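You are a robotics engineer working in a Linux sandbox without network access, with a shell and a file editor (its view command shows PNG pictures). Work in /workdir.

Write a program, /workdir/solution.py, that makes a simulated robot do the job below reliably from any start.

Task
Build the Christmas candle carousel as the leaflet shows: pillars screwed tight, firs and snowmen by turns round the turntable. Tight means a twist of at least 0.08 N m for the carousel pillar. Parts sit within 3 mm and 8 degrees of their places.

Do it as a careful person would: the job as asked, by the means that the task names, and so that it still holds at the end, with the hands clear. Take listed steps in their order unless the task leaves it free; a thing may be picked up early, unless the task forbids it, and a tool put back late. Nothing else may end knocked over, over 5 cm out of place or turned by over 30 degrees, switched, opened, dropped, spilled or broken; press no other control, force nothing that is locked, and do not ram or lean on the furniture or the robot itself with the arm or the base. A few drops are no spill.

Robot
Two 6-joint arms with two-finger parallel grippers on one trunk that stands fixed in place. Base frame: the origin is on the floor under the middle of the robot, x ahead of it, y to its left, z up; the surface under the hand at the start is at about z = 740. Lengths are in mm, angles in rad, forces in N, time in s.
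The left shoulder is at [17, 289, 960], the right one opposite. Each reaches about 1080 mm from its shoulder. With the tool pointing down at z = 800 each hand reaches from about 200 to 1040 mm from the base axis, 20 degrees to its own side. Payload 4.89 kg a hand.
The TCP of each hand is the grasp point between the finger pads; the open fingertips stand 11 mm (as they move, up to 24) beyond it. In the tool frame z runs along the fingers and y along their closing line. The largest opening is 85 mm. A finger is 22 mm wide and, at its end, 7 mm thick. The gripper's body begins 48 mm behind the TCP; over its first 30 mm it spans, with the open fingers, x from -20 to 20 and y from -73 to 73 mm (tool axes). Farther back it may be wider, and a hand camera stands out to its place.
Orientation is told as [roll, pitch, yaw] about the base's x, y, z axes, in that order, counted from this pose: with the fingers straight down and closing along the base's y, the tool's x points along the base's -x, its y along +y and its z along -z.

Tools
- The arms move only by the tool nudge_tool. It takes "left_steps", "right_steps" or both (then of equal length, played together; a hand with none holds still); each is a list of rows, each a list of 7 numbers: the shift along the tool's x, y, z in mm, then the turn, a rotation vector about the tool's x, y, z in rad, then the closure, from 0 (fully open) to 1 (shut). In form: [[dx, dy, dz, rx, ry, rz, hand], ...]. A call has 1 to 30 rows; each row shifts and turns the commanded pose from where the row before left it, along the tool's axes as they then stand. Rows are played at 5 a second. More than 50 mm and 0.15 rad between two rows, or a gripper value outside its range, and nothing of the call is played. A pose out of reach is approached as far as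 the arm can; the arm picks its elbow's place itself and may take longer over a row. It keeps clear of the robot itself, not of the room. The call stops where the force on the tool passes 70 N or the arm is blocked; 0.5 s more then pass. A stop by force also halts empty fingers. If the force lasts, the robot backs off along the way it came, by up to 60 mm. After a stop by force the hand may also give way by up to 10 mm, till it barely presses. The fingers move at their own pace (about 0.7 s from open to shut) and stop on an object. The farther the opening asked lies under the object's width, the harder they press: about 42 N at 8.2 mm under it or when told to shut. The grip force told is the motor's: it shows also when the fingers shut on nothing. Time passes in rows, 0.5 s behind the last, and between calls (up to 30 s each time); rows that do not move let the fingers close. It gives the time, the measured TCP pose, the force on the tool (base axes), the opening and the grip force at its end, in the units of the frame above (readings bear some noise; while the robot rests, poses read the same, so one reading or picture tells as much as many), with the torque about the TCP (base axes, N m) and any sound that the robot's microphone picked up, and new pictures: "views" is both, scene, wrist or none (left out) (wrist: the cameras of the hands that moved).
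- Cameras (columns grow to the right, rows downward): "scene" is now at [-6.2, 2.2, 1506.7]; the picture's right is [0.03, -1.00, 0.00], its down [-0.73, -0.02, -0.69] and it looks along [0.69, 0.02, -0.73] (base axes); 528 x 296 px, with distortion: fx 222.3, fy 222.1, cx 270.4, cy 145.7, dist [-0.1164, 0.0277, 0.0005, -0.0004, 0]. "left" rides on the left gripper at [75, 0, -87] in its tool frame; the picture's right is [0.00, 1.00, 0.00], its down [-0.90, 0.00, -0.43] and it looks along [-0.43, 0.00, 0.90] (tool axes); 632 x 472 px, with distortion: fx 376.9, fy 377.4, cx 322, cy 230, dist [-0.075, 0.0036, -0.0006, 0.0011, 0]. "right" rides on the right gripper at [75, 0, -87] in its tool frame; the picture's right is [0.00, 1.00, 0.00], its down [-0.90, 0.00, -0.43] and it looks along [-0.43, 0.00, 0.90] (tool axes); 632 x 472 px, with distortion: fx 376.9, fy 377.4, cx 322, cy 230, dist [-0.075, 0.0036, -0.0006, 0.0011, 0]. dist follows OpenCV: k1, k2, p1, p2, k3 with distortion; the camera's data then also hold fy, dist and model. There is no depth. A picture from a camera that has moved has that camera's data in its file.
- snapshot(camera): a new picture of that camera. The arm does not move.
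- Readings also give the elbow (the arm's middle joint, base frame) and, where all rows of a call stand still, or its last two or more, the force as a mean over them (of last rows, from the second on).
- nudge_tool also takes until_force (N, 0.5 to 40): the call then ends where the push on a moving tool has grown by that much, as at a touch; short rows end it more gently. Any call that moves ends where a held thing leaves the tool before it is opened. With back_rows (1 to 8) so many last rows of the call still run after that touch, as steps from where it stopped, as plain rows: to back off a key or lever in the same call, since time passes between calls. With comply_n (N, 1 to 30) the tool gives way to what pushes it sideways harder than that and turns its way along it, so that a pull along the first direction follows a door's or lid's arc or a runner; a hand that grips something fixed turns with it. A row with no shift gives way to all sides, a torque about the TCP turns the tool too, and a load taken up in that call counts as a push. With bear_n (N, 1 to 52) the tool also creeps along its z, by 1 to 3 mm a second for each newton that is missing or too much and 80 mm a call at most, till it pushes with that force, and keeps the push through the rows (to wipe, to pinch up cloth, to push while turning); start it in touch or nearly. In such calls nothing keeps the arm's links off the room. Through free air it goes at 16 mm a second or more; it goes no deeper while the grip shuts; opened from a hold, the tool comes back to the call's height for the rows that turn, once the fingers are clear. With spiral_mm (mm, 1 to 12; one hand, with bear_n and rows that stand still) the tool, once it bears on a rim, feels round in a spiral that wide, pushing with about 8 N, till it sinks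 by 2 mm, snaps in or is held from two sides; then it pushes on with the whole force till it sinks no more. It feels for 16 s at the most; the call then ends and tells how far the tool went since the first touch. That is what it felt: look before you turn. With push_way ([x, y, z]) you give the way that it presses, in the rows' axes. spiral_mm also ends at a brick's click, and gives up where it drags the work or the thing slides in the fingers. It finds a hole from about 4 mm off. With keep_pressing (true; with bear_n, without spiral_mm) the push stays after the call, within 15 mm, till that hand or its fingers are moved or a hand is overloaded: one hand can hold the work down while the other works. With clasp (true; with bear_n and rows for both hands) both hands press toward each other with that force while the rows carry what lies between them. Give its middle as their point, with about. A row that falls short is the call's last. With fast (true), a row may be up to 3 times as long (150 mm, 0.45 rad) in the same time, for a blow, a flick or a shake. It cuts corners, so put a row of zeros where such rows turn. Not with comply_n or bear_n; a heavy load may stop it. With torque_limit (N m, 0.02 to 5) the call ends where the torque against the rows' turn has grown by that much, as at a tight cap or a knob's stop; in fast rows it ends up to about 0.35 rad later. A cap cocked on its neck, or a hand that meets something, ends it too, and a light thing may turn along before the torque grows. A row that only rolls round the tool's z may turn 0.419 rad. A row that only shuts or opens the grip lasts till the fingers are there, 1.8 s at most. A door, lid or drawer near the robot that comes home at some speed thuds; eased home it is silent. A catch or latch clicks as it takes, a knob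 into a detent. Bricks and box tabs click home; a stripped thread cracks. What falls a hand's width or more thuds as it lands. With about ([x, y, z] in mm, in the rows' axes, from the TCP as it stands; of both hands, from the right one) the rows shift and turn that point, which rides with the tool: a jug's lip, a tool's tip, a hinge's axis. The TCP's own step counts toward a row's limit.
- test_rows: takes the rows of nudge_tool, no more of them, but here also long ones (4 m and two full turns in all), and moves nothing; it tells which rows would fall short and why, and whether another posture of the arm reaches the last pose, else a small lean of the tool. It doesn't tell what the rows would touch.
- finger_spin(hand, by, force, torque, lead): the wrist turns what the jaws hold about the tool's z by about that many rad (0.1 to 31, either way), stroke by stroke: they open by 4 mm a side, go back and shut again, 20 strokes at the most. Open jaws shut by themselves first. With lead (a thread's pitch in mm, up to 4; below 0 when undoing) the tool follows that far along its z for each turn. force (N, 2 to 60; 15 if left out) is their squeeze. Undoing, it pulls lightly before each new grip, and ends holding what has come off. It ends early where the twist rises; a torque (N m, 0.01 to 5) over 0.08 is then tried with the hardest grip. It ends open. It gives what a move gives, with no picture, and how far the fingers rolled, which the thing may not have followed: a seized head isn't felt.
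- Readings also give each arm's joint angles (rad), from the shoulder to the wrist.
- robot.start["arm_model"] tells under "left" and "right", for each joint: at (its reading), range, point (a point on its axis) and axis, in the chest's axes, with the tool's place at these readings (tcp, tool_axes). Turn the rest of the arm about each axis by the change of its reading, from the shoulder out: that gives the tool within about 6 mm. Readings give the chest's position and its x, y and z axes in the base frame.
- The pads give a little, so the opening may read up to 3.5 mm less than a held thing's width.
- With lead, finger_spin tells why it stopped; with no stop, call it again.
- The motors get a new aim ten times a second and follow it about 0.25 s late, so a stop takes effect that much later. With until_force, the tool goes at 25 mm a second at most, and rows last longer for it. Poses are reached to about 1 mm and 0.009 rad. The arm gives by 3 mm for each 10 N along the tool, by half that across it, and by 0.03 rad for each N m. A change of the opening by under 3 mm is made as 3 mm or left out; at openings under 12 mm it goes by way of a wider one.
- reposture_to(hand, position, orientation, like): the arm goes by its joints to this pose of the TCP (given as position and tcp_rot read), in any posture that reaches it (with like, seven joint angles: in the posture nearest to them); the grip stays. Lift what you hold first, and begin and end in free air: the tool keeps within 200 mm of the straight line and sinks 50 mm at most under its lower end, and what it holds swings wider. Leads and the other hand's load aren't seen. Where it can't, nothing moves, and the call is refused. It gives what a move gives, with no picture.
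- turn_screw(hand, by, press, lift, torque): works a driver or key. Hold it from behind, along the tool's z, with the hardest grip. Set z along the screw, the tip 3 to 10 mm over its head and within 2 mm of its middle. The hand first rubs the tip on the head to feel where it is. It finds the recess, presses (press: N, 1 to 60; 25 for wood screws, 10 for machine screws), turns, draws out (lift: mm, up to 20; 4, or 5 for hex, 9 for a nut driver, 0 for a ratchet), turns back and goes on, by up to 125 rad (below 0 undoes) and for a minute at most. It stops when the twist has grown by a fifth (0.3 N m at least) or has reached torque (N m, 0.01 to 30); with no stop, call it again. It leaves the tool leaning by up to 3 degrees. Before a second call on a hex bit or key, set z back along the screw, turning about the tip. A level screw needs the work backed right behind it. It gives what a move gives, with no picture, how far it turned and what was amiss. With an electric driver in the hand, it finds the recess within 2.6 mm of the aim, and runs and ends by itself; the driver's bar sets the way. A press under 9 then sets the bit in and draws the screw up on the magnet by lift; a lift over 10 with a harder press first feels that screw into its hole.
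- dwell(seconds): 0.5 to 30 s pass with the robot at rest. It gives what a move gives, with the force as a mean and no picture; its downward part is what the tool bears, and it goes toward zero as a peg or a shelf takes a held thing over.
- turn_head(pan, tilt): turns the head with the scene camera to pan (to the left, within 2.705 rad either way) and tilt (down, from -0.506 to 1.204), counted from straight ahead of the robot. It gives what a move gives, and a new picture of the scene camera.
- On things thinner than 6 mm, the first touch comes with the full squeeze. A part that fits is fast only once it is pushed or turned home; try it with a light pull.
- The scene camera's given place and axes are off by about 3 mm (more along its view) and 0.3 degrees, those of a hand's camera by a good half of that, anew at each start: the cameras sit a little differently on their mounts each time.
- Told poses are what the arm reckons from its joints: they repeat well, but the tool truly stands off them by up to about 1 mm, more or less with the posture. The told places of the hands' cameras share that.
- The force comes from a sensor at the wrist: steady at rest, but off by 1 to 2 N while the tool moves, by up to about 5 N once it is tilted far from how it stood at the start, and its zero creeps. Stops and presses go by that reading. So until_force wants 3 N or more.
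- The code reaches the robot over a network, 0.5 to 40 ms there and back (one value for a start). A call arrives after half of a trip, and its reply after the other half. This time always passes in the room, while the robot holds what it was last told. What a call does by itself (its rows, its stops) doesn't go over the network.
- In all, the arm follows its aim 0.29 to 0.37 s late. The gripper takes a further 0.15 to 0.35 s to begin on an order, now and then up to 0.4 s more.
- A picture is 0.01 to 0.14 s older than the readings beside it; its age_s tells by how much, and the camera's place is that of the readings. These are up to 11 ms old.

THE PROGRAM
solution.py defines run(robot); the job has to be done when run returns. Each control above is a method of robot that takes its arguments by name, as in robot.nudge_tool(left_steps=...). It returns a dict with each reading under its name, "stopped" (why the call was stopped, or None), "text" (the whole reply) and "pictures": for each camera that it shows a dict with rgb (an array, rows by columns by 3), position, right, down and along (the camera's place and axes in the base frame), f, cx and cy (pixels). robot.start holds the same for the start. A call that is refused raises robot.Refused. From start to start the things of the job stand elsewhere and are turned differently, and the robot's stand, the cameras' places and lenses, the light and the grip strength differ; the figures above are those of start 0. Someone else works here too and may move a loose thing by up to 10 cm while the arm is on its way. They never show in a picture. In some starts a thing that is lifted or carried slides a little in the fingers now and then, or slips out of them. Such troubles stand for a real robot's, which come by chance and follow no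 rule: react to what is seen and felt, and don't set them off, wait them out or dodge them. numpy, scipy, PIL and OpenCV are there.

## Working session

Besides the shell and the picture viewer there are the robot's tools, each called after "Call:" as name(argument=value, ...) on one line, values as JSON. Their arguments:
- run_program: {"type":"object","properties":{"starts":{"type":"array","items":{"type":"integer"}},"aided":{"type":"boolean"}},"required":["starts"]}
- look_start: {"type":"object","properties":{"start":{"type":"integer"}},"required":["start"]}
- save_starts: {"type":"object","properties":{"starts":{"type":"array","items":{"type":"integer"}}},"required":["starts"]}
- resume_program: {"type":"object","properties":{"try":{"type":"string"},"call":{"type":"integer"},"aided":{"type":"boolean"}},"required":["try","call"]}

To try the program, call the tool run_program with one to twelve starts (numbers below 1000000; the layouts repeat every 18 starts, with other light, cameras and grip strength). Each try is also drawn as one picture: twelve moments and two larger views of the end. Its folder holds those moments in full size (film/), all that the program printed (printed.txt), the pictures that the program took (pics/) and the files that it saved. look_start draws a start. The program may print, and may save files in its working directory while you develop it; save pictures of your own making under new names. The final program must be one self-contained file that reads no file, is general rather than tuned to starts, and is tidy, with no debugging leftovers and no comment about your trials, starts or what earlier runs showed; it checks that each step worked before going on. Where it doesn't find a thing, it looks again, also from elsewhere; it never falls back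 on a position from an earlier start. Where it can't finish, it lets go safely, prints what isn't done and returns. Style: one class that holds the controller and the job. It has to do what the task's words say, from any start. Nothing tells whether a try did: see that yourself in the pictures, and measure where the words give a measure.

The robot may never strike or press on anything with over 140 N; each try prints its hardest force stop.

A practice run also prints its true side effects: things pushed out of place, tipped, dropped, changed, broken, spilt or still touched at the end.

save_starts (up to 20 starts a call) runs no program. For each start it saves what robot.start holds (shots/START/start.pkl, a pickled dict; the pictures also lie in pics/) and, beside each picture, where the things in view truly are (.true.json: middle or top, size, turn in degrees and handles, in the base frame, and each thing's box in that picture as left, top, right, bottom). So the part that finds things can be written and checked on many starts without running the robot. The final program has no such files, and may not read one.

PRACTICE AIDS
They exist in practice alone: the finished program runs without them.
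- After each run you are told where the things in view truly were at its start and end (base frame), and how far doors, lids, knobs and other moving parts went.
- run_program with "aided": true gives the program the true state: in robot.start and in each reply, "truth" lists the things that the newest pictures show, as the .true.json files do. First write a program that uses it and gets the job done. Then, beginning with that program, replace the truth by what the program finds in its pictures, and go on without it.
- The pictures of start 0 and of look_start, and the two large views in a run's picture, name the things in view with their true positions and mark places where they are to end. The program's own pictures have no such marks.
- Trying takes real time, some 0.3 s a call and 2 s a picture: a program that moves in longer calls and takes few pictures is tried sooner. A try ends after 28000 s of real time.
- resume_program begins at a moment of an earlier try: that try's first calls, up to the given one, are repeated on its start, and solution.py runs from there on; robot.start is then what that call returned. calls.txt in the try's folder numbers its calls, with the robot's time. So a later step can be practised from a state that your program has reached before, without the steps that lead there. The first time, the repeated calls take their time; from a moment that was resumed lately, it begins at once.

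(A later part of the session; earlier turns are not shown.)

```bash
cd /workdir && sed -n 1,480p dev/b_class.py
```

```text
class CarouselBuilder:
    """Drives both arms through the steps of the leaflet."""

    def __init__(self, robot):
        self.robot = robot
        self.readings = robot.start
        self.opening = {hand: WIDEST for hand in SIDE}
        self.mount = {camera: np.zeros(6) for camera in ('scene', *SIDE)}
        self.gains = {camera: np.ones(3, np.float32) for camera in self.mount}
        self.front = None
        self.table = None
        self.room = None
        self.clutter = np.zeros((0, 4))
        self.base = None
        self.base_drawn = False
        self.places = []
        self.loose = []
        self.mounted = []
        self.held = None
        self.failures = 0

    # ---- Moving the arms

    def tool(self, hand):
        axes = Rotation.from_euler('xyz', self.readings[hand + '_tcp_rot']).as_matrix() * [-1, 1, -1]
        return np.array(self.readings[hand + '_position'], float), axes

    def pose(self, hand):
        position, axes = self.tool(hand)
        angles = np.arctan2(-axes[0, 1], axes[1, 1]), np.arctan2(-axes[2, 0], -axes[2, 2]), np.arcsin(axes[2, 1])
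        return unwound(hand, [*position, *angles])[0]

    def play(self, hand, steps, **options):
        """Plays steps (shift and turn in the tool's axes) and tells whether all of them ran."""
        closure = float(np.clip((WIDEST - self.opening[hand]) / 85.8, 0, 1))
        rows = [[*map(float, step), closure] for step in steps]
        for first in range(0, len(rows), 30):
            try:
                self.readings = self.robot.nudge_tool(**{hand + '_steps': rows[first:first + 30]}, **options)
            except self.robot.Refused as refusal:
                raise Setback('a move was refused: %s' % refusal)
            self.check_grip()
            if self.readings['stopped']:
                return False
        return True

    def steps_through(self, hand, poses):
        position, axes = self.tool(hand)
        steps = []
        for pose in poses:
            after = hand_axes(*pose[3:])
            steps.append(np.r_[(pose[:3] - position) @ axes, turn_of(axes.T @ after)])
            position, axes = pose[:3], after
        return steps

    def follow(self, hand, stations, step=42, **options):
        """Goes in straight legs from station to station, with a short rest at each."""
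        start, poses = self.pose(hand), []
        for station in stations:
            if length(station - start) > 1e-3:
                poses += list(leg(hand, start, station, step, 0.135))
                poses.append(poses[-1])
                start = station
        return self.play(hand, self.steps_through(hand, poses), **options)

    def set_opening(self, hand, opening):
        if opening != self.opening[hand]:
            self.opening[hand] = opening
            self.play(hand, [np.zeros(6)])

    def parts(self):
        return [part for part in (self.base, *self.loose, *self.mounted) if part]

    def obstacles(self, without=None):
        return np.vstack([self.clutter, all_balls(part for part in self.parts() if part is not without)])

    def ways(self, start, goal, loaded):
        """Ways up, across and down again, straight or by a point near either end, with their effort. Loads are best kept low."""
        rises, lowest = np.array([0, 20, 45, 75, 110, 150, 175, 200, 260]), max(start[2], goal[2])
        heights = [height for height in start[2] + rises if loaded and height < lowest - 30] + list(lowest + rises)
        offsets = np.c_[circle(130, 8) @ (self.base.axes.T if self.base else np.eye(3)), np.zeros((8, 3))]
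        for height, via in product(heights, [start, *(goal + offsets), *(goal + 1.7 * offsets), *(start + offsets)]):
            levels = (start[2], height, height, max(height, lowest), max(height, lowest), goal[2])
            stations = np.array([start, start, via, via, goal, goal])
            stations[:, 2] = levels
            legs, over = length(np.diff(stations, axis=0)[:, :3]), np.convolve(levels, [0.5, 0.5], 'valid') - min(levels)
            effort = legs @ (1 + loaded * over / 80) + 80 * (via is not start)
            if not loaded and length(goal[:2] - start[:2]) > 60:
                effort += 2.5 * max(TABLE + 240 - height, 0)
            if height <= max(TABLE + 480, lowest) and (height >= lowest or via is not start):
                yield effort, stations

    def route(self, hand, start, goal, opening, load):
        """The stations of the easiest way that keeps well clear of all that is known, or None."""
        balls, best, least = self.obstacles(), None, np.inf
        at_ends = clearance(hand, within_reach(hand, [start, goal]), opening, balls, load)
        for effort, stations in sorted(self.ways(start, goal, load is not None), key=lambda way: way[0]):
            if effort >= least:
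                break
            legs = [leg(hand, a, b, 9, 0.08) for a, b in zip(stations, stations[1:])]
            poses = np.vstack(legs)
            gaps, across = clearance(hand, poses, opening, balls, load), slice(len(legs[0]) - 1, -len(legs[-1]))
            squeeze = max(min(at_ends[0], 6) - gaps[:across.start + 1].min(), min(at_ends[1], 6) - gaps[across.stop:].min(), 0)
            wanted = (np.maximum(at_ends, 10) + 0.25 * length(poses[across, None, :2] - [start[:2], goal[:2]])).min(1)
            lack = max((np.minimum(wanted, 28) - gaps[across]).max(), 0)
            effort += (15 + 3 * lack) * lack + 15 * max(squeeze - 2, 0)
            if squeeze < 6 and gaps[across].min() > 3 and effort < least:
                best, least = stations, effort
        return best

    def travel(self, hand, goal):
        """Brings the hand to the pose, clear of all that is known, with the other arm out of the way."""
        other = 'left' if hand == 'right' else 'right'
        if self.pose(other)[1] * SIDE[other] < 470:
            self.park(other)
        self.move_clear(hand, goal)

    def move_clear(self, hand, goal):
        goal = within_reach(hand, unwound(hand, goal))[0]
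        load = None
        if self.held and self.held.hand == hand:
            load = balls_of(self.held)
            load = np.vstack([load, load - np.r_[LONGEST_SLIDE * self.tool(hand)[1][2], 0]])
        stations = self.route(hand, self.pose(hand), goal, self.readings[hand + '_width'], load)
        if stations is None:
            raise Setback('there is no free way for the %s hand' % hand)
        if not self.follow(hand, stations[1:], 42 if load is None else 30) or length(self.pose(hand)[:3] - goal[:3]) > 6:
            raise Setback('the %s hand was stopped on its way' % hand)

    def park(self, hand):
        self.move_clear(hand, [480, 500 * SIDE[hand], TABLE + 340, 0, 0, 0])

    def settle(self, hand, point, in_tool):
        """Brings a point of the tool frame over a point of the room, to the nearest millimetre."""
        for _ in range(2):
            position, axes = self.tool(hand)
            error = np.round(0.9 * (point - position - axes @ in_tool)) * [1, 1, 0]
            if error.any():
                self.play(hand, [np.r_[error @ axes, 0, 0, 0], np.zeros(6)])

    def lift(self, hand, height, step=15, **options):
        """Moves straight up, or down for a negative height; tells whether it got all the way."""
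        count = int(np.ceil(abs(height) / step))
        return self.play(hand, [np.r_[height / count * self.tool(hand)[1][2], 0, 0, 0] for _ in range(count)], **options)

    # ---- Looking

    def look(self, camera):
        picture = self.robot.snapshot(camera=camera)['pictures'][camera]
        view = make_view(picture, self.mount[camera], self.gains[camera], 0 if camera in SIDE else 150)
        view.camera, self.gains[camera] = camera, view.gains
        view.parts = self.parts() + ([self.carried()] if self.held else [])
        if camera in SIDE:
            hide_fingers(view, *self.tool(camera), self.readings[camera + '_width'])
        return view

    def look_at(self, hand, pose):
        self.travel(hand, pose)
        self.set_opening(hand, WIDEST)
        return self.look(hand)

    def look_from(self, hand, target, yaw, tilt):
        """Looks at the target from the free pose that is nearest to this yaw and tilt."""
        options = product(np.arange(-np.pi, np.pi, 0.2), (0, 0.15, 0.3, 0.45, 0.6), (300, 350, 400))
        yaws, tilts, distances = np.array(list(options)).T
        poses = hand_poses(target - hand_axes(yaws, tilts) @ CLEAR_SIGHT * distances[:, None], CAMERA, yaws, tilts)
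        gaps = clearance(hand, poses, WIDEST, self.obstacles())
        cost = abs(wrap(yaws - yaw)) + 2 * abs(tilts - tilt) + 0.006 * distances + 0.2 * np.maximum(30 - gaps, 0)
        if gaps[cost.argmin()] < 12:
            raise Setback('the %s hand finds no room to look from' % hand)
        return self.look_at(hand, poses[cost.argmin()])

    def look_round(self, hand, target, tilt):
        """Looks at the target from three sides."""
        return [self.look_from(hand, target, yaw * SIDE[hand], lean) for yaw, lean in ((0.65, tilt), (-0.45, 0.6), (-1.55, tilt))]

    def nearest_hand(self, point):
        return min(SIDE, key=lambda hand: 0.1 * abs(self.pose(hand)[1] - point[1]) - SIDE[hand] * point[1])

    def find_table(self):
        grid = table_grid((250, -200), (900, 200))
        for tilt in (None, 0.95, 0.7):
            if tilt:
                self.readings = self.robot.turn_head(pan=0.0, tilt=tilt)
            rows = np.flatnonzero(bare_table([self.look('scene')], grid).mean(1) > 0.5)
            if len(rows) > 20:
                return grid[rows[0], 0, 0]
        raise Setback('the table is not in sight')

    def overview(self, shift):
        """Pictures of the whole table from high above, by both hands."""
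        stations = ((90, 330, 340, 0, -0.1), (300, 370, 320, -0.25, 0), (330, 110, 310, -0.25, 0), (90, 90, 340, 0, -0.1))
        return [self.look_at(hand, [self.front + x + shift, side * (y + shift), TABLE + z, side * yaw, tilt, 0])
                for hand, side in SIDE.items() for x, y, z, yaw, tilt in stations]

    def lacking(self):
        """The kinds of the parts whose whereabouts are not known."""
        known = [part.kind for part in self.parts()]
        return [kind for kind, spec in PARTS.items() for _ in range(spec.count - known.count(kind))]

    def take_stock(self, views):
        """Finds the base, the loose parts that stand on the table and all else there; tells whether the base was found."""
        grid = table_grid((self.front - 20, -660), (self.front + 720, 660))
        bare = bare_table(views, grid)
        seen = np.max([sample(view.open, project(view, grid)) for view in views], axis=0) > 0.5
        labels = ndimage.label(bare > 0.5)[0]
        if not labels.any():
            return False
        top = np.zeros(bare.shape, np.uint8)
        cv2.fillConvexPoly(top, cv2.convexHull(cv2.findNonZero(np.uint8(labels == np.bincount(labels[labels > 0]).argmax()))), 1)
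        vacant, tall, found = cv2.erode(top, ring(0, 12), borderValue=0) > 0, None, []
        for kind, spec in PARTS.items():
            if kind == 'turntable':
                unknown = np.uint8(vacant & seen & (bare < 0.5))
                tall = cv2.dilate(cv2.morphologyEx(unknown, cv2.MORPH_OPEN, ring(0, 58)), ring(0, 28)) & unknown
                vacant &= cv2.dilate(tall, ring(0, 5)) == 0
            wanted = spec.count - sum(part.kind == kind for part in self.mounted)
            score, yaws = likeness(kind, views, grid, bare) if wanted else (None, None)
            if kind == 'base' and self.base:
                score += 0.2 * (length(grid - self.base.foot) < 30)
            for _ in range(wanted):
                cell = np.unravel_index(np.where(vacant & (length(grid[..., :2]) < 1090), score, -1).argmax(), score.shape)
                if score[cell] > (0.35 if kind == 'base' else 0.55):
                    found.append(Bag(kind=kind, foot=grid[cell].copy(), axes=turn(yaws[cell] * UP), place=None))
                    vacant &= ~footprint(grid, found[-1], 9)
            if not found:
                return False
        low = cv2.morphologyEx(np.uint8(vacant & seen & (bare < 0.5)), cv2.MORPH_OPEN, ring(0, 14))
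        self.clutter = np.vstack([stacked_balls(grid, tall, np.arange(10, 235, 18), 11), stacked_balls(grid, low, (6, 13), 6)])
        self.table = grid[::2, ::2][(top > cv2.erode(tall, ring(0, 15)))[::2, ::2]]
        self.room = grid[cv2.erode(np.uint8(vacant & (bare > 0.5)), ring(0, 45), borderValue=0) > 0]
        self.loose = found[1:]
        for part in self.loose:
            collar = part.foot + circle(13, 24) + 18 * UP
            if part.kind == 'candle' and max(agreement(views, collar, colour).mean() for colour in ('brown', 'wood')) > 0.03:
                part.foot[2] += RACK_FLOOR
        self.move_base(self.orient_base(views, found[0].foot))
        return True

    def orient_base(self, views, foot):
        """The base near this point, with the yaw of its studs' line, found from its cups and from what stands on the studs."""
        moves = np.array(list(product(range(-8, 9, 2), range(-8, 9, 2), np.arange(0, np.pi / 2, 0.03))))
        rims = np.array([cup_rims(np.r_[foot + [x, y, 0], yaw])[:, ::4] for x, y, yaw in moves])
        rims -= 0.1 * (rims - rims.mean(2, keepdims=True))
        x, y, yaw = moves[agreement(views, rims, 'brass').mean((1, 2)).argmax()]
        foot = foot + [x, y, 0]
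        studs = foot + STUD * heading(yaw + np.arange(4) * np.pi / 2)[:, None] + np.multiply.outer([21, 24, 27], UP)
        marks = agreement(views, studs, 'wood').sum(1)
        yaw += np.pi / 2 * (marks[1] + marks[3] > marks[0] + marks[2])
        if self.base:
            yaw = yaw_of(self.base) + wrap(yaw - yaw_of(self.base), np.pi / 2 if self.mounted else np.pi)
        return Bag(kind='base', foot=foot, axes=turn(yaw * UP))

    def move_base(self, seen):
        """Notes where the base now is, and with it all that is mounted on it."""
        swing = seen.axes @ self.base.axes.T if self.base else np.eye(3)
        self.base = self.base or Bag(kind='base')
        self.base.foot, self.base.axes = seen.foot, seen.axes
        for part in self.mounted:
            part.axes = swing @ part.axes
            part.foot = self.seat_of(part.place).foot

    def calibrate(self, hand):
        """Finds how the hand's camera sits on its mount, from three looks at the base's cups."""
        views = self.look_round(hand, self.base.foot + 31 * UP, 0)
        seen = fit_cups(views, self.base, self.mount[hand], [10, 10, 0.25, 0.1, 1.5, 1.5, 2.5, 0.003, 0.003, 0.003])
        if seen.support < 0.5:
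            raise Setback('the base is not where it was seen')
        self.mount[hand] = seen.error
        self.move_base(seen)
        return views

    def survey(self):
        """Looks over the table till all parts are found, each time from other places."""
        if self.front is None:
            for hand in SIDE:
                self.park(hand)
            self.front = self.find_table()
        before, views = [part for part in self.loose if stands(part)], []
        for shift in (0, 60, -50):
            views += self.overview(shift)
            if not self.take_stock(views):
                continue
            for hand in ('right', 'left'):
                if not self.mount[hand].any():
                    views += self.calibrate(hand)
                    self.take_stock([remount(view, self.mount[view.camera]) for view in views])
            if self.mounted:
                views += self.inspect()
            for part in list(self.loose) if self.places else ():
                if not any(old.kind == part.kind and length(old.foot - part.foot) < 8 for old in before):
                    self.forget(part)
                    self.identify(part.kind, middle_of(part))
            for kind in self.lacking():
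                self.search(views, kind)
            if not self.lacking():
                return
        if self.base is None:
            raise Setback('the base is not to be found')

    def search(self, views, kind):
        """Looks for a part that may have fallen anywhere, at the spots whose colour no known part accounts for."""
        near_base = self.table[length(self.table - self.base.foot) < 100]
        points = np.vstack([(self.table if height < 60 else near_base) + height * UP for height in range(8, 230, 9)])
        ratings = evidence(views, kind, self.parts(), self.table)(points)
        order = np.argsort(-ratings)[:(ratings > 0.2).sum()]
        guesses = [guess_pose(views, kind, self.parts(), self.table, spot) for spot in spread_out(points[order], 45, 8)]
        spots = np.array([middle_of(guess) for guess in sorted(guesses, key=lambda guess: -guess.rating)])
        for spot in spread_out(spots, 45, 3):
            if self.identify(kind, spot):
                return

    def identify(self, kind, spot):
        """Looks closely at the spot, and notes the part if it is there, however it lies."""
        views = self.look_round(self.nearest_hand(spot), spot, 0.15)
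        part = fit_freely(views, guess_pose(views, kind, self.parts(), self.table, spot))
        known = any(other.kind == kind and length(middle_of(other) - middle_of(part)) < 12 for other in self.parts())
        if known or part.support < (0.4 if kind == 'fan' else 0.5):
            return False
        self.loose.append(part)
        return True

    def forget(self, part):
        self.loose = [other for other in self.loose if other is not part]
        self.mounted = [other for other in self.mounted if other is not part]

    def inspect(self):
        """Looks at the carousel from three sides, and strikes from the list of mounted parts those that are not in place."""
        views = self.look_round(self.nearest_hand(self.base.foot), self.base.foot + 60 * UP, 0.3)
        self.sight_base(views)
        figures = [part for part in self.mounted if part.place.on_turntable]
        if figures:
            swings = np.arange(-np.pi, np.pi, 0.02)
            cores = np.vstack([circle(7, 8) + height * UP for height in (12, 22)])
            worth = -0.1 * abs(swings)
            for figure in figures:
                feet = self.turntable().foot + np.array([turn(swing * UP) for swing in swings]) @ (figure.foot - self.turntable().foot)
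                worth = worth + agreement(views, feet[:, None] + cores, PARTS[figure.kind].colour).mean(1)
            self.turntable().axes = turn(swings[worth.argmax()] * UP) @ self.turntable().axes
            self.move_base(self.base)
        for part in list(self.mounted):
            if not (part.place.turned > 3 or part.kind == 'turntable' and figures or self.in_place(views, part) > 0.3):
                self.forget(part)
        return views

    def in_place(self, views, part):
        """The share of the mounted part's outline that shows where it should; 1 if the part is hidden."""
        seen = fit_outline(views, part, np.diag([1.5, 1.5, 1.5, 0, 0, 0])[:3], (6, 4, 2.5))
        return 1 if seen.shown < 30 else seen.support * (length(seen.foot - part.foot) < 5)

    def sight_base(self, views):
        """Corrects the base's place by its rim, its cups and its candles, unless it is hidden from these views."""
        candles = [part for part in self.mounted if part.kind == 'candle']
        freedom = np.diag([10, 10, 0, 0, 0, 0.03])[[0, 1, 5] if candles else [0, 1]]
        seen = fit_near_or_far(views, self.base, freedom, riders=candles)
        if seen.shown < 50:
            return
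        cups = fit_cups(views, seen, self.mount[views[0].camera], [3, 3, 0.3, 0.03])
        if seen.support < 0.35 or not candles and cups.shown > 40 and cups.support < 0.3:
            raise Setback('the base is not where it was seen')
        self.move_base(cups if cups.support > (0.7 if candles else 0.4) else seen)

    def find_base_again(self, hand):
        """Looks at the whole base from close by, where it may have been shifted or turned."""
        views = [self.look_from(hand, self.base.foot + 31 * UP, -0.45 * SIDE[hand], 0.1)]
        grid = table_grid(self.base.foot - 240, self.base.foot + 240)
        score = likeness('base', views, grid, bare_table(views, grid))[0]
        self.move_base(self.orient_base(views, grid[np.unravel_index(score.argmax(), score.shape)]))
        self.sight_base(views)

    def sight_turntable(self, view):
        """Corrects how the mounted turntable is turned."""
        seen = fit_sockets(view, self.turntable(), 0, np.pi / 4)
        if seen.support < 0.03:
            raise Setback("the turntable's sockets are not to be seen")
        self.turntable().axes = seen.axes
        self.move_base(self.base)

    def sight(self, view, part):
        """Corrects a part's place from a close look."""
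        if part.kind == 'base':
            return self.sight_base([view])
        if part is self.turntable():
            self.sight_base([view])
            return self.sight_turntable(view)
        freedom = np.diag([8, 8, 0, 0, 0, 0.1])[[0, 1] if stands(part) and part.kind != 'bridge' else [0, 1, 5]]
        seen = fit_near_or_far([view], part, freedom, pivot=middle_of(part))
        if seen.support < (0.35 if stands(part) else 0.48):
            self.loose = [other for other in self.loose if other is not part]
            raise Setback('the %s is not where it was seen' % part.kind)
        if part.kind == 'turntable' and stands(part):
            seen = fit_sockets(view, seen, 3, np.pi / 4)
        part.foot, part.axes = seen.foot, seen.axes

    # ---- Choosing grips

    def grip_options(self, hand, part, grip, opening, heights, straight, least=1):
        """Poses in which the hand has the part by this grip, from all sides that it allows, and what each is worth."""
        poses = unwound(hand, grip_poses(part, grip, grip_yaws(part, grip)))
        balls, gaps = self.obstacles(part), np.where((poses[:, 4] > -1.6) & (poses[:, 4] < 1), 12.0, -99)
        for height in heights:
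            alive = gaps > least
            higher = raised(poses[alive], height)
            room = clearance(hand, higher if height <= straight else within_reach(hand, higher), opening, balls)
            gaps[alive] = np.minimum(gaps[alive], room)
        arm = arm_shape(hand, raised(poses, straight))
        worth = gaps - 0.08 * np.maximum(arm.span - 770, 0) - 0.7 * abs(poses[:, 3] - arm.azimuth)
        worth -= self.failures * np.random.default_rng(self.failures).random(len(poses))
        return poses, np.where(gaps > least, worth, -np.inf)

    def put_options(self, hand, goal, grip, drop, spare=9, least=1):
        heights = (0, drop / 2, drop + 5, drop + 25, drop + 50, drop + 80)
        grip = grip if grip.across else Bag(**{**vars(grip), 'bank': 0})
        return self.grip_options(hand, goal, grip, grip.width + min(spare, 9), heights, drop + 5, least)

    def takes(self, part, purpose, tight):
        """The ways to take the part, best first. Tight ones open the fingers less and leave no margin to the things around."""
        options, (spare, least, banks) = [], (7, -2, (0, 0.2, -0.2, 0.4, -0.4)) if tight else (13, 1, (0,))
        for hand, grip in product(SIDE, grips_for(part, purpose, banks)):
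            poses, worth = self.grip_options(hand, part, grip, grip.width + spare, (0, 15, 35, 60, 90), 15, least)
            worth -= (1 if part.kind == 'bridge' else 0.5) * grip.rank + 0.001 * length(self.pose(hand)[:2] - part.foot[:2])
            if np.isfinite(worth).any():
                options.append(Bag(hand=hand, grip=grip, spare=spare, least=least, take=poses[worth.argmax()], worth=worth.max()))
        return sorted(options, key=lambda option: -option.worth)

    def plan(self, takes, goal, drop):
        """The best of these ways to take a part, of those whose grip also lowers it by drop onto the goal; or None."""
        best = None
        for take in takes:
            if best and best.worth > take.worth + 12:
                break
            puts, worth = self.put_options(take.hand, goal, take.grip, drop, take.spare, take.least)
            if take.worth + worth.max() > (best.worth if best else -np.inf):
                best = Bag(**{**vars(take), 'put': puts[worth.argmax()], 'worth': take.worth + worth.max()})
        return best

    def plan_sweep(self, part, wanted):
        """The hand, the grip and the range of yaws in which the part is best turned about its own axis."""
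        balls, best = self.obstacles(part), None
        for hand, grip in product(SIDE, grips_for(part)):
            yaws = arm_shape(hand, hand_poses(placed(part, grip.height * UP), np.zeros(3), 0, 0)).azimuth + np.arange(-2.8, 2.81, 0.1)
            poses = grip_poses(part, grip, yaws)
            free = (clearance(hand, poses, grip.width + 11, balls) > 5) & (arm_shape(hand, raised(poses, 12)).span < 803)
            for stretch in ndimage.find_objects(ndimage.label(free)[0]):
                low, high = yaws[stretch].min(), yaws[stretch].max()
                worth = min(high - low, wanted) - 2 * grip.tilt - 0.001 * length(self.pose(hand)[:2] - part.foot[:2])
                if high - low > 0.5 and (best is None or worth > best.worth):
                    unused = max(high - low - wanted, 0) / 2
                    best = Bag(hand=hand, grip=grip, spare=13, low=low + unused, high=high - unused, worth=worth)
        if best is None:
            raise Setback('no hand can turn the ' + part.kind)
        return best

    # ---- Taking and carrying

    def check_grip(self):
        if self.held and (self.readings[self.held.hand + '_width'] < 2.5 or 'left the tool' in str(self.readings['stopped'])):
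            kind, self.held = self.held.kind, None
            raise Setback('the %s slipped out' % kind)

    def carried(self, grasp=None):
        """The held part, in the room's frame."""
        position, axes = self.tool(self.held.hand)
        grasp = grasp or self.held
        return Bag(kind=grasp.kind, foot=position + axes @ grasp.foot, axes=axes @ grasp.axes, place=None)

    def in_hand(self, hand, part):
        position, axes = self.tool(hand)
        return Bag(kind=part.kind, foot=(part.foot - position) @ axes, axes=axes.T @ part.axes)

    def close_in(self, part, plan, yaw):
        """Looks at the part from just above, then brings the open fingers round it."""
        hand, pose = plan.hand, grip_poses(part, plan.grip, yaw)[0]
        above = max(top_of(part) + 16, TABLE + 70) + 26 - pose[2]
        if self.opening[hand] > plan.grip.width + plan.spare:
            self.set_opening(hand, plan.grip.width + plan.spare)
        self.travel(hand, raised(pose, above))
        self.set_opening(hand, plan.grip.width + plan.spare)
```

```bash
cd /workdir && sed -n 480,945p dev/b_class.py
```

```text
        self.set_opening(hand, plan.grip.width + plan.spare)
        before = bearing(long_axis(part))
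        self.sight(self.look(hand), part)
        if part.kind == 'bridge' or not stands(part):
            yaw += wrap(bearing(long_axis(part)) - before)
        pose = unwound(hand, grip_poses(part, plan.grip, yaw))[0]
        self.follow(hand, [raised(pose, above)])
        if not self.follow(hand, [pose], 5, until_force=9):
            self.lift(hand, 30)
            raise Setback('the fingers met something at the ' + part.kind)
        self.settle(hand, pose[:3], np.zeros(3))

    def squeeze(self, part, plan):
        self.set_opening(plan.hand, 0)
        if abs(self.readings[plan.hand + '_width'] - plan.grip.width) > (2.5 if stands(part) else 4):
            self.set_opening(plan.hand, max(self.readings[plan.hand + '_width'], plan.grip.width) + plan.spare)
            self.withdraw(plan.hand, part)
            self.loose = [other for other in self.loose if other is not part]
            raise Setback('the fingers did not close on the ' + part.kind)

    def take(self, part, plan):
        hand = plan.hand
        self.close_in(part, plan, plan.take[3])
        self.squeeze(part, plan)
        self.forget(part)
        grasp = self.in_hand(hand, part)
        if not plan.grip.across:
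            grasp.foot[1] = 0
            grasp.axes = turn(np.cross(grasp.axes[:, 2], grasp.axes[:, 2] * [1, 0, 1])) @ grasp.axes
        self.held = Bag(**vars(grasp), hand=hand, as_taken=grasp, origin=part.foot, plan=plan)
        self.follow(hand, [raised(self.pose(hand), 15), raised(self.pose(hand), 38)], 15)
        if stands(part):
            view = self.look(hand)
            self.sight_carried(view)
            if part.kind == 'bridge':
                self.check_ends(view)

    def sight_carried(self, view):
        """Corrects how the held part sits in the fingers, where it may have slid down."""
        part, (position, axes) = self.carried(self.held.as_taken), self.tool(self.held.hand)
        side, none = axes[:, 1], np.zeros(3)
        ahead, pivot = np.cross(side, UP), position + axes @ self.held.plan.grip.in_tool
        creep, sag, sags = (2, 0.03, (0, 0.12, -0.12)) if part.kind == 'bridge' else (0.4, 0.002, (0,))
        freedom = [np.r_[3 * UP, none], np.r_[creep * ahead, none], np.r_[0.5 * side, none],
                   np.r_[none, sag * side], np.r_[none, 0.005 * ahead]]
        best = None
        for slide, pitch in product(np.arange(0, LONGEST_SLIDE + 6, 4), sags):
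            seen = fit_outline([view], shifted(part, np.r_[-slide * UP, pitch * side], pivot), freedom, (6, 4, 2.5), pivot)
            if best is None or seen.support > best.support + 0.05:
                best = seen
        if best.support < (0.4 if part.kind == 'bridge' else 0.2):
            raise Setback('the %s does not sit in the fingers as it should' % part.kind)
        vars(self.held).update(vars(self.in_hand(self.held.hand, best)))

    def check_ends(self, view):
        """Makes sure that the held bridge ends where it should."""
        bridge = self.carried()
        points, normals = outline(view, bridge)
        ends = (abs(points[:, 0]) > 81.5) & (abs(points[:, 1]) < 10)
        found = colour_edges(view, project(view, placed(bridge, points[ends])), normals[ends], 'brown', 8)[1]
        if found.sum() < 0.3 * ends.sum():
            raise Setback('the bridge is not held where it should be')

    def carrying_pose(self, foot, yaw):
        """The pose that holds the held part upright with its foot there."""
        up = self.held.axes[:, 2]
        return hand_poses(foot, self.held.foot, yaw, np.arctan2(-up[0], -up[2]))[0]

    def let_go(self):
        """Opens the fingers, draws the hand up and gives the part as it was left."""
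        part, hand, plan = self.carried(), self.held.hand, self.held.plan
        self.held = None
        self.set_opening(hand, max(plan.grip.width, PARTS[part.kind].width) + min(plan.spare, 9))
        self.withdraw(hand, part)
        return part

    def withdraw(self, hand, part):
        self.follow(hand, [raised(self.pose(hand), top_of(part) + 42 - self.pose(hand)[2])], 15)

    def set_down(self, pose):
        """Lowers the held part onto the table near this pose of the hand, and lets go."""
        hand = self.held.hand
        self.travel(hand, raised(pose, 30))
        self.lift(hand, -44, 2, until_force=4)
        part = self.let_go()
        if stands(part):
            part.foot[2], part.axes = TABLE, turn(yaw_of(part) * UP)
        self.loose.append(part)
        return part

    def free_spots(self, part, axes):
        """The part with these axes on free spots of the table, well away from fallen parts, the handiest first."""
        fallen = all_balls(other for other in self.loose if other is not part and not stands(other))
        balls = np.vstack([self.obstacles(part), fallen + [0, 0, 0, 60]])
        near = (middle_of(part) + self.base.foot - [250, 0, 0]) / 2
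        spots = (resting(part.kind, axes, spot) for spot in spread_out(self.room[length(self.room - near).argsort()], 55, 40))
        return islice((moved for moved in spots if gap_to(moved, balls) > 22), 12)

    def plan_shift(self, takes, moved):
        return self.plan(takes, shifted(moved, np.r_[4 * UP, 0, 0, 0], moved.foot), 5)

    def restand(self, part, tight, goal=None, drop=0):
        """Stands the part on a free spot from which a grip leads on to the goal, if any; tells whether it could."""
        takes = self.takes(part, 'stand', tight)
        for moved in self.free_spots(part, np.eye(3)) if takes else ():
            plan = self.plan_shift(takes, moved)
            if plan and (goal is None or self.plan(self.takes(moved, 'mount', tight), goal, drop)):
                self.take(part, plan)
                self.set_down(plan.put)
                return True
        return False

    def relay(self, part, tight):
        """Lays a fallen part on a free spot, turned so that it can be stood up from there; tells whether it could."""
        takes = self.takes(part, 'lay', tight)
        for yaw in (np.pi, 2.2, -2.2, 1.5, -1.5) if takes else ():
            for moved in self.free_spots(part, turn((yaw - bearing(long_axis(part))) * UP) @ part.axes):
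                plan = self.plan_shift(takes, moved)
                upright = resting(part.kind, np.eye(3), np.r_[middle_of(moved)[:2], TABLE])
                if plan and self.plan_shift(self.takes(moved, 'stand', False), upright):
                    self.take(part, plan)
                    laid = self.set_down(plan.put)
                    self.forget(laid)
                    if not self.identify(laid.kind, middle_of(laid)):
                        raise Setback('the %s has rolled away' % laid.kind)
                    return True
        return False

    def make_room(self, part, tight):
        """Moves the nearest standing part away from this one, in a tight spot even a mounted one; tells whether it could."""
        movable = self.loose + [other for other in self.mounted if tight and other.kind in ('candle', 'fir', 'snowman')]
        gaps = [(gap_to(other, balls_of(part)), other) for other in movable if other is not part and stands(other)]
        return any(self.restand(other, False) for gap, other in sorted(gaps, key=lambda pair: pair[0]) if gap < 45)

    def tidy(self, parts):
        """Stands up one of these parts that have fallen, or takes it off the carousel."""
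        for part, place in product(parts, self.undone()):
            if place.kind == part.kind and self.seat_of(place) and not self.part_at(place):
                if stands(part) and length(self.seat_of(place).foot - part.foot) < 3:
                    self.forget(part)
                    return self.note_mounted(part, place)
        for tight in (False, True):
            if any(self.restand(part, tight) or not stands(part) and self.relay(part, tight) for part in parts):
                return
            if any(self.make_room(part, tight) for part in parts):
                return
        raise Setback('no grip picks up the fallen ' + parts[0].kind)

    def free_hands(self):
        """Puts the held part down on the free spot that is nearest to where it was taken."""
        if not self.held:
            return
        hand, balls, load, pose = self.held.hand, self.obstacles(), balls_of(self.held), self.pose(self.held.hand)
        own = balls_of(self.carried())
        bottom = (own[:, 2] - own[:, 3]).min()
        if length(pose[:2] - self.base.foot[:2]) < 110 and bottom < TABLE + 235:
            self.follow(hand, [raised(pose, TABLE + 235 - bottom)], 20)
        for spot in spread_out(self.room[length(self.room - self.held.origin).argsort()], 30, 60):
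            middle = spot + (own[:, 2].mean() - bottom + 4) * UP
            poses = unwound(hand, hand_poses(middle, load[:, :3].mean(0), np.arange(0, 2 * np.pi, np.pi / 12), *pose[4:]))
            gaps = np.min([clearance(hand, raised(poses, height), 40, balls, load) for height in (2, 40)], axis=0)
            if gaps.max() > 6:
                worth = np.minimum(gaps, 15) - abs(poses[:, 3] - pose[3])
                self.set_down(poses[np.where(gaps > 6, worth, -99).argmax()])
                return
        raise Setback('there is no room to put down the ' + self.held.kind)

    # ---- Mounting

    def list_places(self):
        """The places of all parts, in the leaflet's order; of like places the far ones come first."""
        def far_first(offsets):
            return sorted(offsets, key=lambda offset: -placed(self.base, offset)[0])

        studs, middle = far_first(circle(STUD, 2)), np.zeros(3)
        steps = [*product(['pillar'], studs), ('turntable', middle), *zip(('snowman', 'fir') * 2, circle(SOCKET, 4)),
                 *product(['candle'], far_first(circle(CUP, 8)[1::2])), ('bridge', middle), *product(['finial'], studs),
                 ('fan', middle)]
        return [Bag(kind=kind, offset=offset + PARTS[kind].seat * UP, on_turntable=kind in ('snowman', 'fir'),
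                    detours=0, turned=0.0, tight=False) for kind, offset in steps]

    def turntable(self):
        return next((part for part in self.mounted if part.kind == 'turntable'), None)

    def part_at(self, place):
        return next((part for part in self.mounted if part.place is place), None)

    def seat_of(self, place):
        """A part as it would sit in this place; None while the turntable that has the place is not mounted."""
        host = self.turntable() if place.on_turntable else self.base
        return host and Bag(kind=place.kind, foot=self.base.foot + host.axes @ place.offset, axes=self.base.axes, place=place)

    def note_mounted(self, part, place):
        part.place, part.foot = place, self.seat_of(place).foot
        part.axes = turn(yaw_of(part if part.kind == 'turntable' else self.base) * UP)
        self.mounted.append(part)

    def line_up(self, place, yaw, aside):
        """Brings the held part by eye just over its place, or that much aside; gives the yaw that the hand then has."""
        hand = self.held.hand
        for _ in range(3):
            view = self.look(hand)
            self.sight_carried(view)
            self.sight_base([view])
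            if place.on_turntable:
                self.sight_turntable(view)
            if place.kind == 'bridge':
                yaw = self.pose(hand)[3] + wrap(yaw_of(self.base) - yaw_of(self.carried()), np.pi)
            point = self.seat_of(place).foot + (PARTS[place.kind].entry - PARTS[place.kind].seat + 6) * UP + aside
            correction = length((point - self.carried().foot)[:2])
            if correction > 16:
                raise Setback("the %s's place has moved" % place.kind)
            self.follow(hand, [unwound(hand, self.carrying_pose(point, yaw))[0]], 8)
            if correction < 4:
                break
        self.settle(hand, point, self.held.foot)
        return yaw

    def height(self):
        return self.carried().foot[2] - self.base.foot[2]

    def sink(self, hand, spec):
        """Lowers the held part till it bears on something."""
        stages = [(spec.entry - 4, 1), (172, 4)] if self.held.kind == 'bridge' else []
        for end, step in stages + [(spec.seat - 7, 1)]:
            if self.height() > end + 0.5 and not self.lift(hand, end - self.height(), step, until_force=4):
                return
        raise Setback('there is nothing under the ' + self.held.kind)

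    def push_down(self, hand, rows, **options):
        self.play(hand, [np.zeros(6)] * rows, push_way=[float(x) for x in -self.tool(hand)[1][2]], **options)

    def push_home(self, hand, spec):
        """Pushes the held part down while it sinks, feeling for the hole where it catches; tells whether it is seated."""
        seated = spec.seat + min(0.4 * (spec.entry - spec.seat), 5)
        if self.height() > spec.seat + 1.5:
            self.push_down(hand, 8, bear_n=5)
        for _ in range(5):
            before = self.height()
            if before > seated:
                self.push_down(hand, 12, bear_n=8)
            if self.height() > max(before - 1.5, seated):
                self.push_down(hand, 2, bear_n=6, spiral_mm=4)
            if self.height() > before - 1.5:
                break
        return self.height() < seated

    def insert(self, place, yaw):
        """Lowers the held part into its place; if it does not go in, looks again and then aims a little aside."""
        hand, spec = self.held.hand, PARTS[place.kind]
        self.travel(hand, self.carrying_pose(self.seat_of(place).foot + (spec.entry - spec.seat + 24) * UP, yaw))
        for aside in (np.zeros(3), np.zeros(3), *circle(1.7, 6)):
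            yaw = self.line_up(place, yaw, aside)
            self.sink(hand, spec)
            would_tip = place.kind == 'bridge' and self.height() > spec.entry - 5
            if not would_tip and self.push_home(hand, spec):
                return
            dragged = length((self.carried().foot - self.seat_of(place).foot)[:2]) > 8
            self.lift(hand, spec.entry + 10 - self.height(), 8)
            if dragged:
                break
        raise Setback('the %s does not go into its place' % place.kind)

    def fill(self, place):
        """Mounts the part that is easiest to get in this place, or first moves it to where it can be got."""
        parts = [part for part in self.loose if part.kind == place.kind]
        if not parts:
            raise Setback('a %s is not to be found' % place.kind)
        if not any(map(stands, parts)):
            return self.tidy(parts)
        if place.on_turntable:
            self.present(place)
        goal, drop = self.seat_of(place), PARTS[place.kind].entry - PARTS[place.kind].seat
        reached = (self.put_options(hand, goal, grip, drop)[1].max() > -np.inf for hand in SIDE for grip in grips_for(goal))
        if not (self.base_drawn or any(reached)) and self.draw_base_nearer():
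            return
        parts = sorted(filter(stands, parts), key=lambda part: length(part.foot - goal.foot))
        for tight in (False, True):
            for part in parts:
                plan = self.plan(self.takes(part, 'mount', tight), goal, drop)
                if plan:
                    return self.mount_part(part, place, plan)
            if (tight or place.detours < 2) and (self.restand(parts[0], tight, goal, drop) or self.make_room(parts[0], False)):
                place.detours += 1
                return
        raise Setback('no grip leads the %s to its place' % place.kind)

    def draw_base_nearer(self):
        """Slides the base a little toward the robot by an empty cup; tells whether it could."""
        around = np.vstack([self.clutter, all_balls(self.loose)])
        cups = [place for place in self.undone()[::-1] if place.kind == 'candle']
        for shift, place in product(BASE_SHIFT * heading(np.pi + np.array([0, 0.6, -0.6])), cups):
            cup = Bag(kind='base', foot=placed(self.base, place.offset * [1, 1, 0]), axes=self.base.axes, place=None)
            gap = (length(around[:, :2] - (self.base.foot + shift)[:2]) - around[:, 3]).min()
            plan = gap > 97 and self.plan(self.takes(cup, 'mount', False), cup, 0)
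            if plan:
                self.close_in(cup, plan, plan.take[3])
                self.squeeze(cup, plan)
                self.base_drawn = True
                self.follow(plan.hand, [self.pose(plan.hand) + np.r_[shift, 0, 0, 0]], 3)
                self.move_base(shifted(self.base, np.r_[shift, 0, 0, 0], self.base.foot))
                self.set_opening(plan.hand, plan.grip.width + 9)
                self.withdraw(plan.hand, cup)
                self.find_base_again(plan.hand)
                return True
        return False

    def mount_part(self, part, place, plan):
        if part.kind == 'fan':
            self.sight_base([self.look_from(plan.hand, self.base.foot + 31 * UP, -0.45 * SIDE[plan.hand], 0.1)])
        self.take(part, plan)
        self.insert(place, plan.put[3])
        part = self.let_go()
        self.note_mounted(part, place)
        view = self.look(plan.hand)
        self.sight_base([view])
        if self.undone() and self.in_place([view], part) < 0.5:
            self.inspect()
        if not self.part_at(place):
            raise Setback('the %s did not stay in its place' % part.kind)

    def twist(self, sweep, angle, pace, **options):
        """Turns the hand clockwise about the upright line through its grip; gives how far it went."""
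        before, count, tilt = self.pose(sweep.hand)[3], int(np.ceil(abs(angle) / pace)), sweep.grip.tilt
        if tilt:
            options['about'] = [float(x) for x in sweep.grip.in_tool]
        axis = np.array([0, 0, 0, np.sin(tilt), 0, np.cos(tilt)])
        self.play(sweep.hand, [axis * angle / count for _ in range(count)], **options)
        return before - self.pose(sweep.hand)[3]

    def torque(self, hand):
        self.readings = self.robot.dwell(seconds=0.5)
        return self.readings[hand + '_ft_torque'][2]

    def twist_home(self, sweep, angle):
        """Turns the held pillar slowly while pressing the base down, then lets go; gives the turn and whether it was firm."""
        hand = sweep.hand
        for _ in range(4):
            if self.readings[hand + '_force'][2] < 5:
                self.lift(hand, -2, 1)
        went = self.twist(sweep, angle, 0.045, torque_limit=0.17)
        needed, gripping = TIGHT if self.readings['stopped'] else 1.4 * TIGHT, self.torque(hand)
        self.set_opening(hand, sweep.grip.width + 11)
        return went, self.torque(hand) - gripping > needed

    def screw_tight(self, pillar):
        """Screws a pillar down its stud, stroke by stroke, till it takes a firm twist."""
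        sweep, place = self.plan_sweep(pillar, 5.4), pillar.place
        hand, pace, most = sweep.hand, 0.14 if sweep.grip.tilt else 0.4, max(place.turned, THREAD) + 8
        self.close_in(pillar, sweep, sweep.high)
        while not place.tight and place.turned < most:
            self.squeeze(pillar, sweep)
            quick = min(sweep.high - sweep.low, THREAD - 0.8 - place.turned)
            if quick > 0.05:
                place.turned += self.twist(sweep, quick, pace, torque_limit=0.2)
            left = self.pose(hand)[3] - sweep.low
            if left > 0.3:
                went, firm = self.twist_home(sweep, min(left, max(THREAD + 0.35 - place.turned, 0.5)))
                place.turned += went
                place.tight = firm and place.turned > THREAD - 0.1
            self.set_opening(hand, sweep.grip.width + 11)
            place.offset[2] = PARTS['pillar'].seat - min(place.turned, THREAD) / (2 * np.pi)
            pillar.foot[2] = TABLE + place.offset[2]
            if not place.tight:
                self.twist(sweep, self.pose(hand)[3] - sweep.high, pace)
                self.follow(hand, grip_poses(pillar, sweep.grip, sweep.high))
        self.withdraw(hand, pillar)
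        if not place.tight:
            raise Setback('the pillar does not take hold on its stud')
        self.find_base_again(hand)

    def present(self, place):
        """Turns the turntable by its rod till this socket lies on the side where figures are best put in."""
        turntable, options = self.turntable(), []

        def owing(side):
            return wrap(yaw_of(turntable) + bearing(place.offset) - side)

        figures = np.mean([part.foot for part in self.loose if part.kind in ('fir', 'snowman')], axis=0)
        for hand, side in product(SIDE, yaw_of(self.base) + np.array([-1, 1]) * np.pi / 2):
            goal = Bag(kind='fir', foot=turntable.foot + SOCKET * heading(side) + 5 * UP, axes=np.eye(3))
            worth = self.grip_options(hand, goal, grips_for(goal)[0], 33, (0, 12, 40, 80), 12)[1].max()
            options.append((worth + 3 * SIDE[hand] * np.sign(figures[1] - turntable.foot[1]) - 0.5 * abs(owing(side)), side))
        side = max(options)[1]
        for _ in range(6):
            if abs(owing(side)) < 0.15:
                return
            sweep = self.plan_sweep(turntable, abs(owing(side)) + 0.05)
            start, end = (sweep.high, sweep.low) if owing(side) > 0 else (sweep.low, sweep.high)
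            self.close_in(turntable, sweep, start)
            self.squeeze(turntable, sweep)
            angle = wrap(owing(side) - (start - end)) + start - end
            went = self.twist(sweep, np.clip(angle, min(start - end, 0), max(start - end, 0)), 0.13)
            self.play(sweep.hand, [np.zeros(6)] * 2)
            self.set_opening(sweep.hand, sweep.grip.width + 11)
            self.withdraw(sweep.hand, turntable)
            turntable.axes = turn(-went * UP) @ turntable.axes
            self.sight(self.look(sweep.hand), turntable)
        raise Setback('the turntable does not stay as it is turned')

    # ---- The job

    def undone(self):
        return [place for place in self.places if not self.part_at(place) or place.kind == 'pillar' and not place.tight]

    def next_step(self):
        """Clears the carousel of what has fallen on it, else goes on with the leaflet; looks it over when all is mounted."""
        place = self.undone()[0]
        astray = [part for part in self.loose if length(balls_of(part)[:, :2] - self.base.foot[:2]).min() < 85]
        if astray:
            self.tidy(astray)
        elif self.part_at(place):
            self.screw_tight(self.part_at(place))
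        else:
            self.fill(place)
        if not self.undone():
            self.inspect()
            if self.undone():
                raise Setback('the %s is not in its place' % self.undone()[0].kind)

    def stand_back(self):
        """Lets go of what is held, low over whatever is beneath if there is no better place, and takes both hands away."""
        try:
            self.free_hands()
        except Setback as setback:
            print('Setback:', setback)
        for hand in SIDE:
            try:
                if self.held and self.held.hand == hand:
                    self.lift(hand, TABLE - self.pose(hand)[2], 3, until_force=4)
                    self.let_go()
                self.park(hand)
            except Setback:
                with suppress(Setback):
                    self.follow(hand, [raised(self.pose(hand), max(TABLE + 340 - self.pose(hand)[2], 0))], 20)

    def build(self):
        """Works step by step; after a setback it frees the hands, looks over the table and goes on from what it finds."""
        surveyed = False
        for _ in range(MOST_STEPS):
            try:
                if not surveyed:
                    self.free_hands()
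                    self.survey()
                    self.places, surveyed = self.places or self.list_places(), True
                before = len(self.undone())
                if before:
                    self.next_step()
                if len(self.undone()) < before:
                    self.failures = 0
            except (Setback, ValueError) as setback:
                print('Setback:', setback)
                self.failures, surveyed = self.failures + 1, False
            if self.failures > MOST_FAILURES or surveyed and not self.undone():
                break
        self.stand_back()
        if not self.places:
            print('Not done: nothing is built.')
        elif self.undone():
            print('Not done:', ', '.join(place.kind + ' (not tight)' * bool(self.part_at(place)) for place in self.undone()))
        else:
            print('The carousel is built.')


def run(robot):
    CarouselBuilder(robot).build()
```

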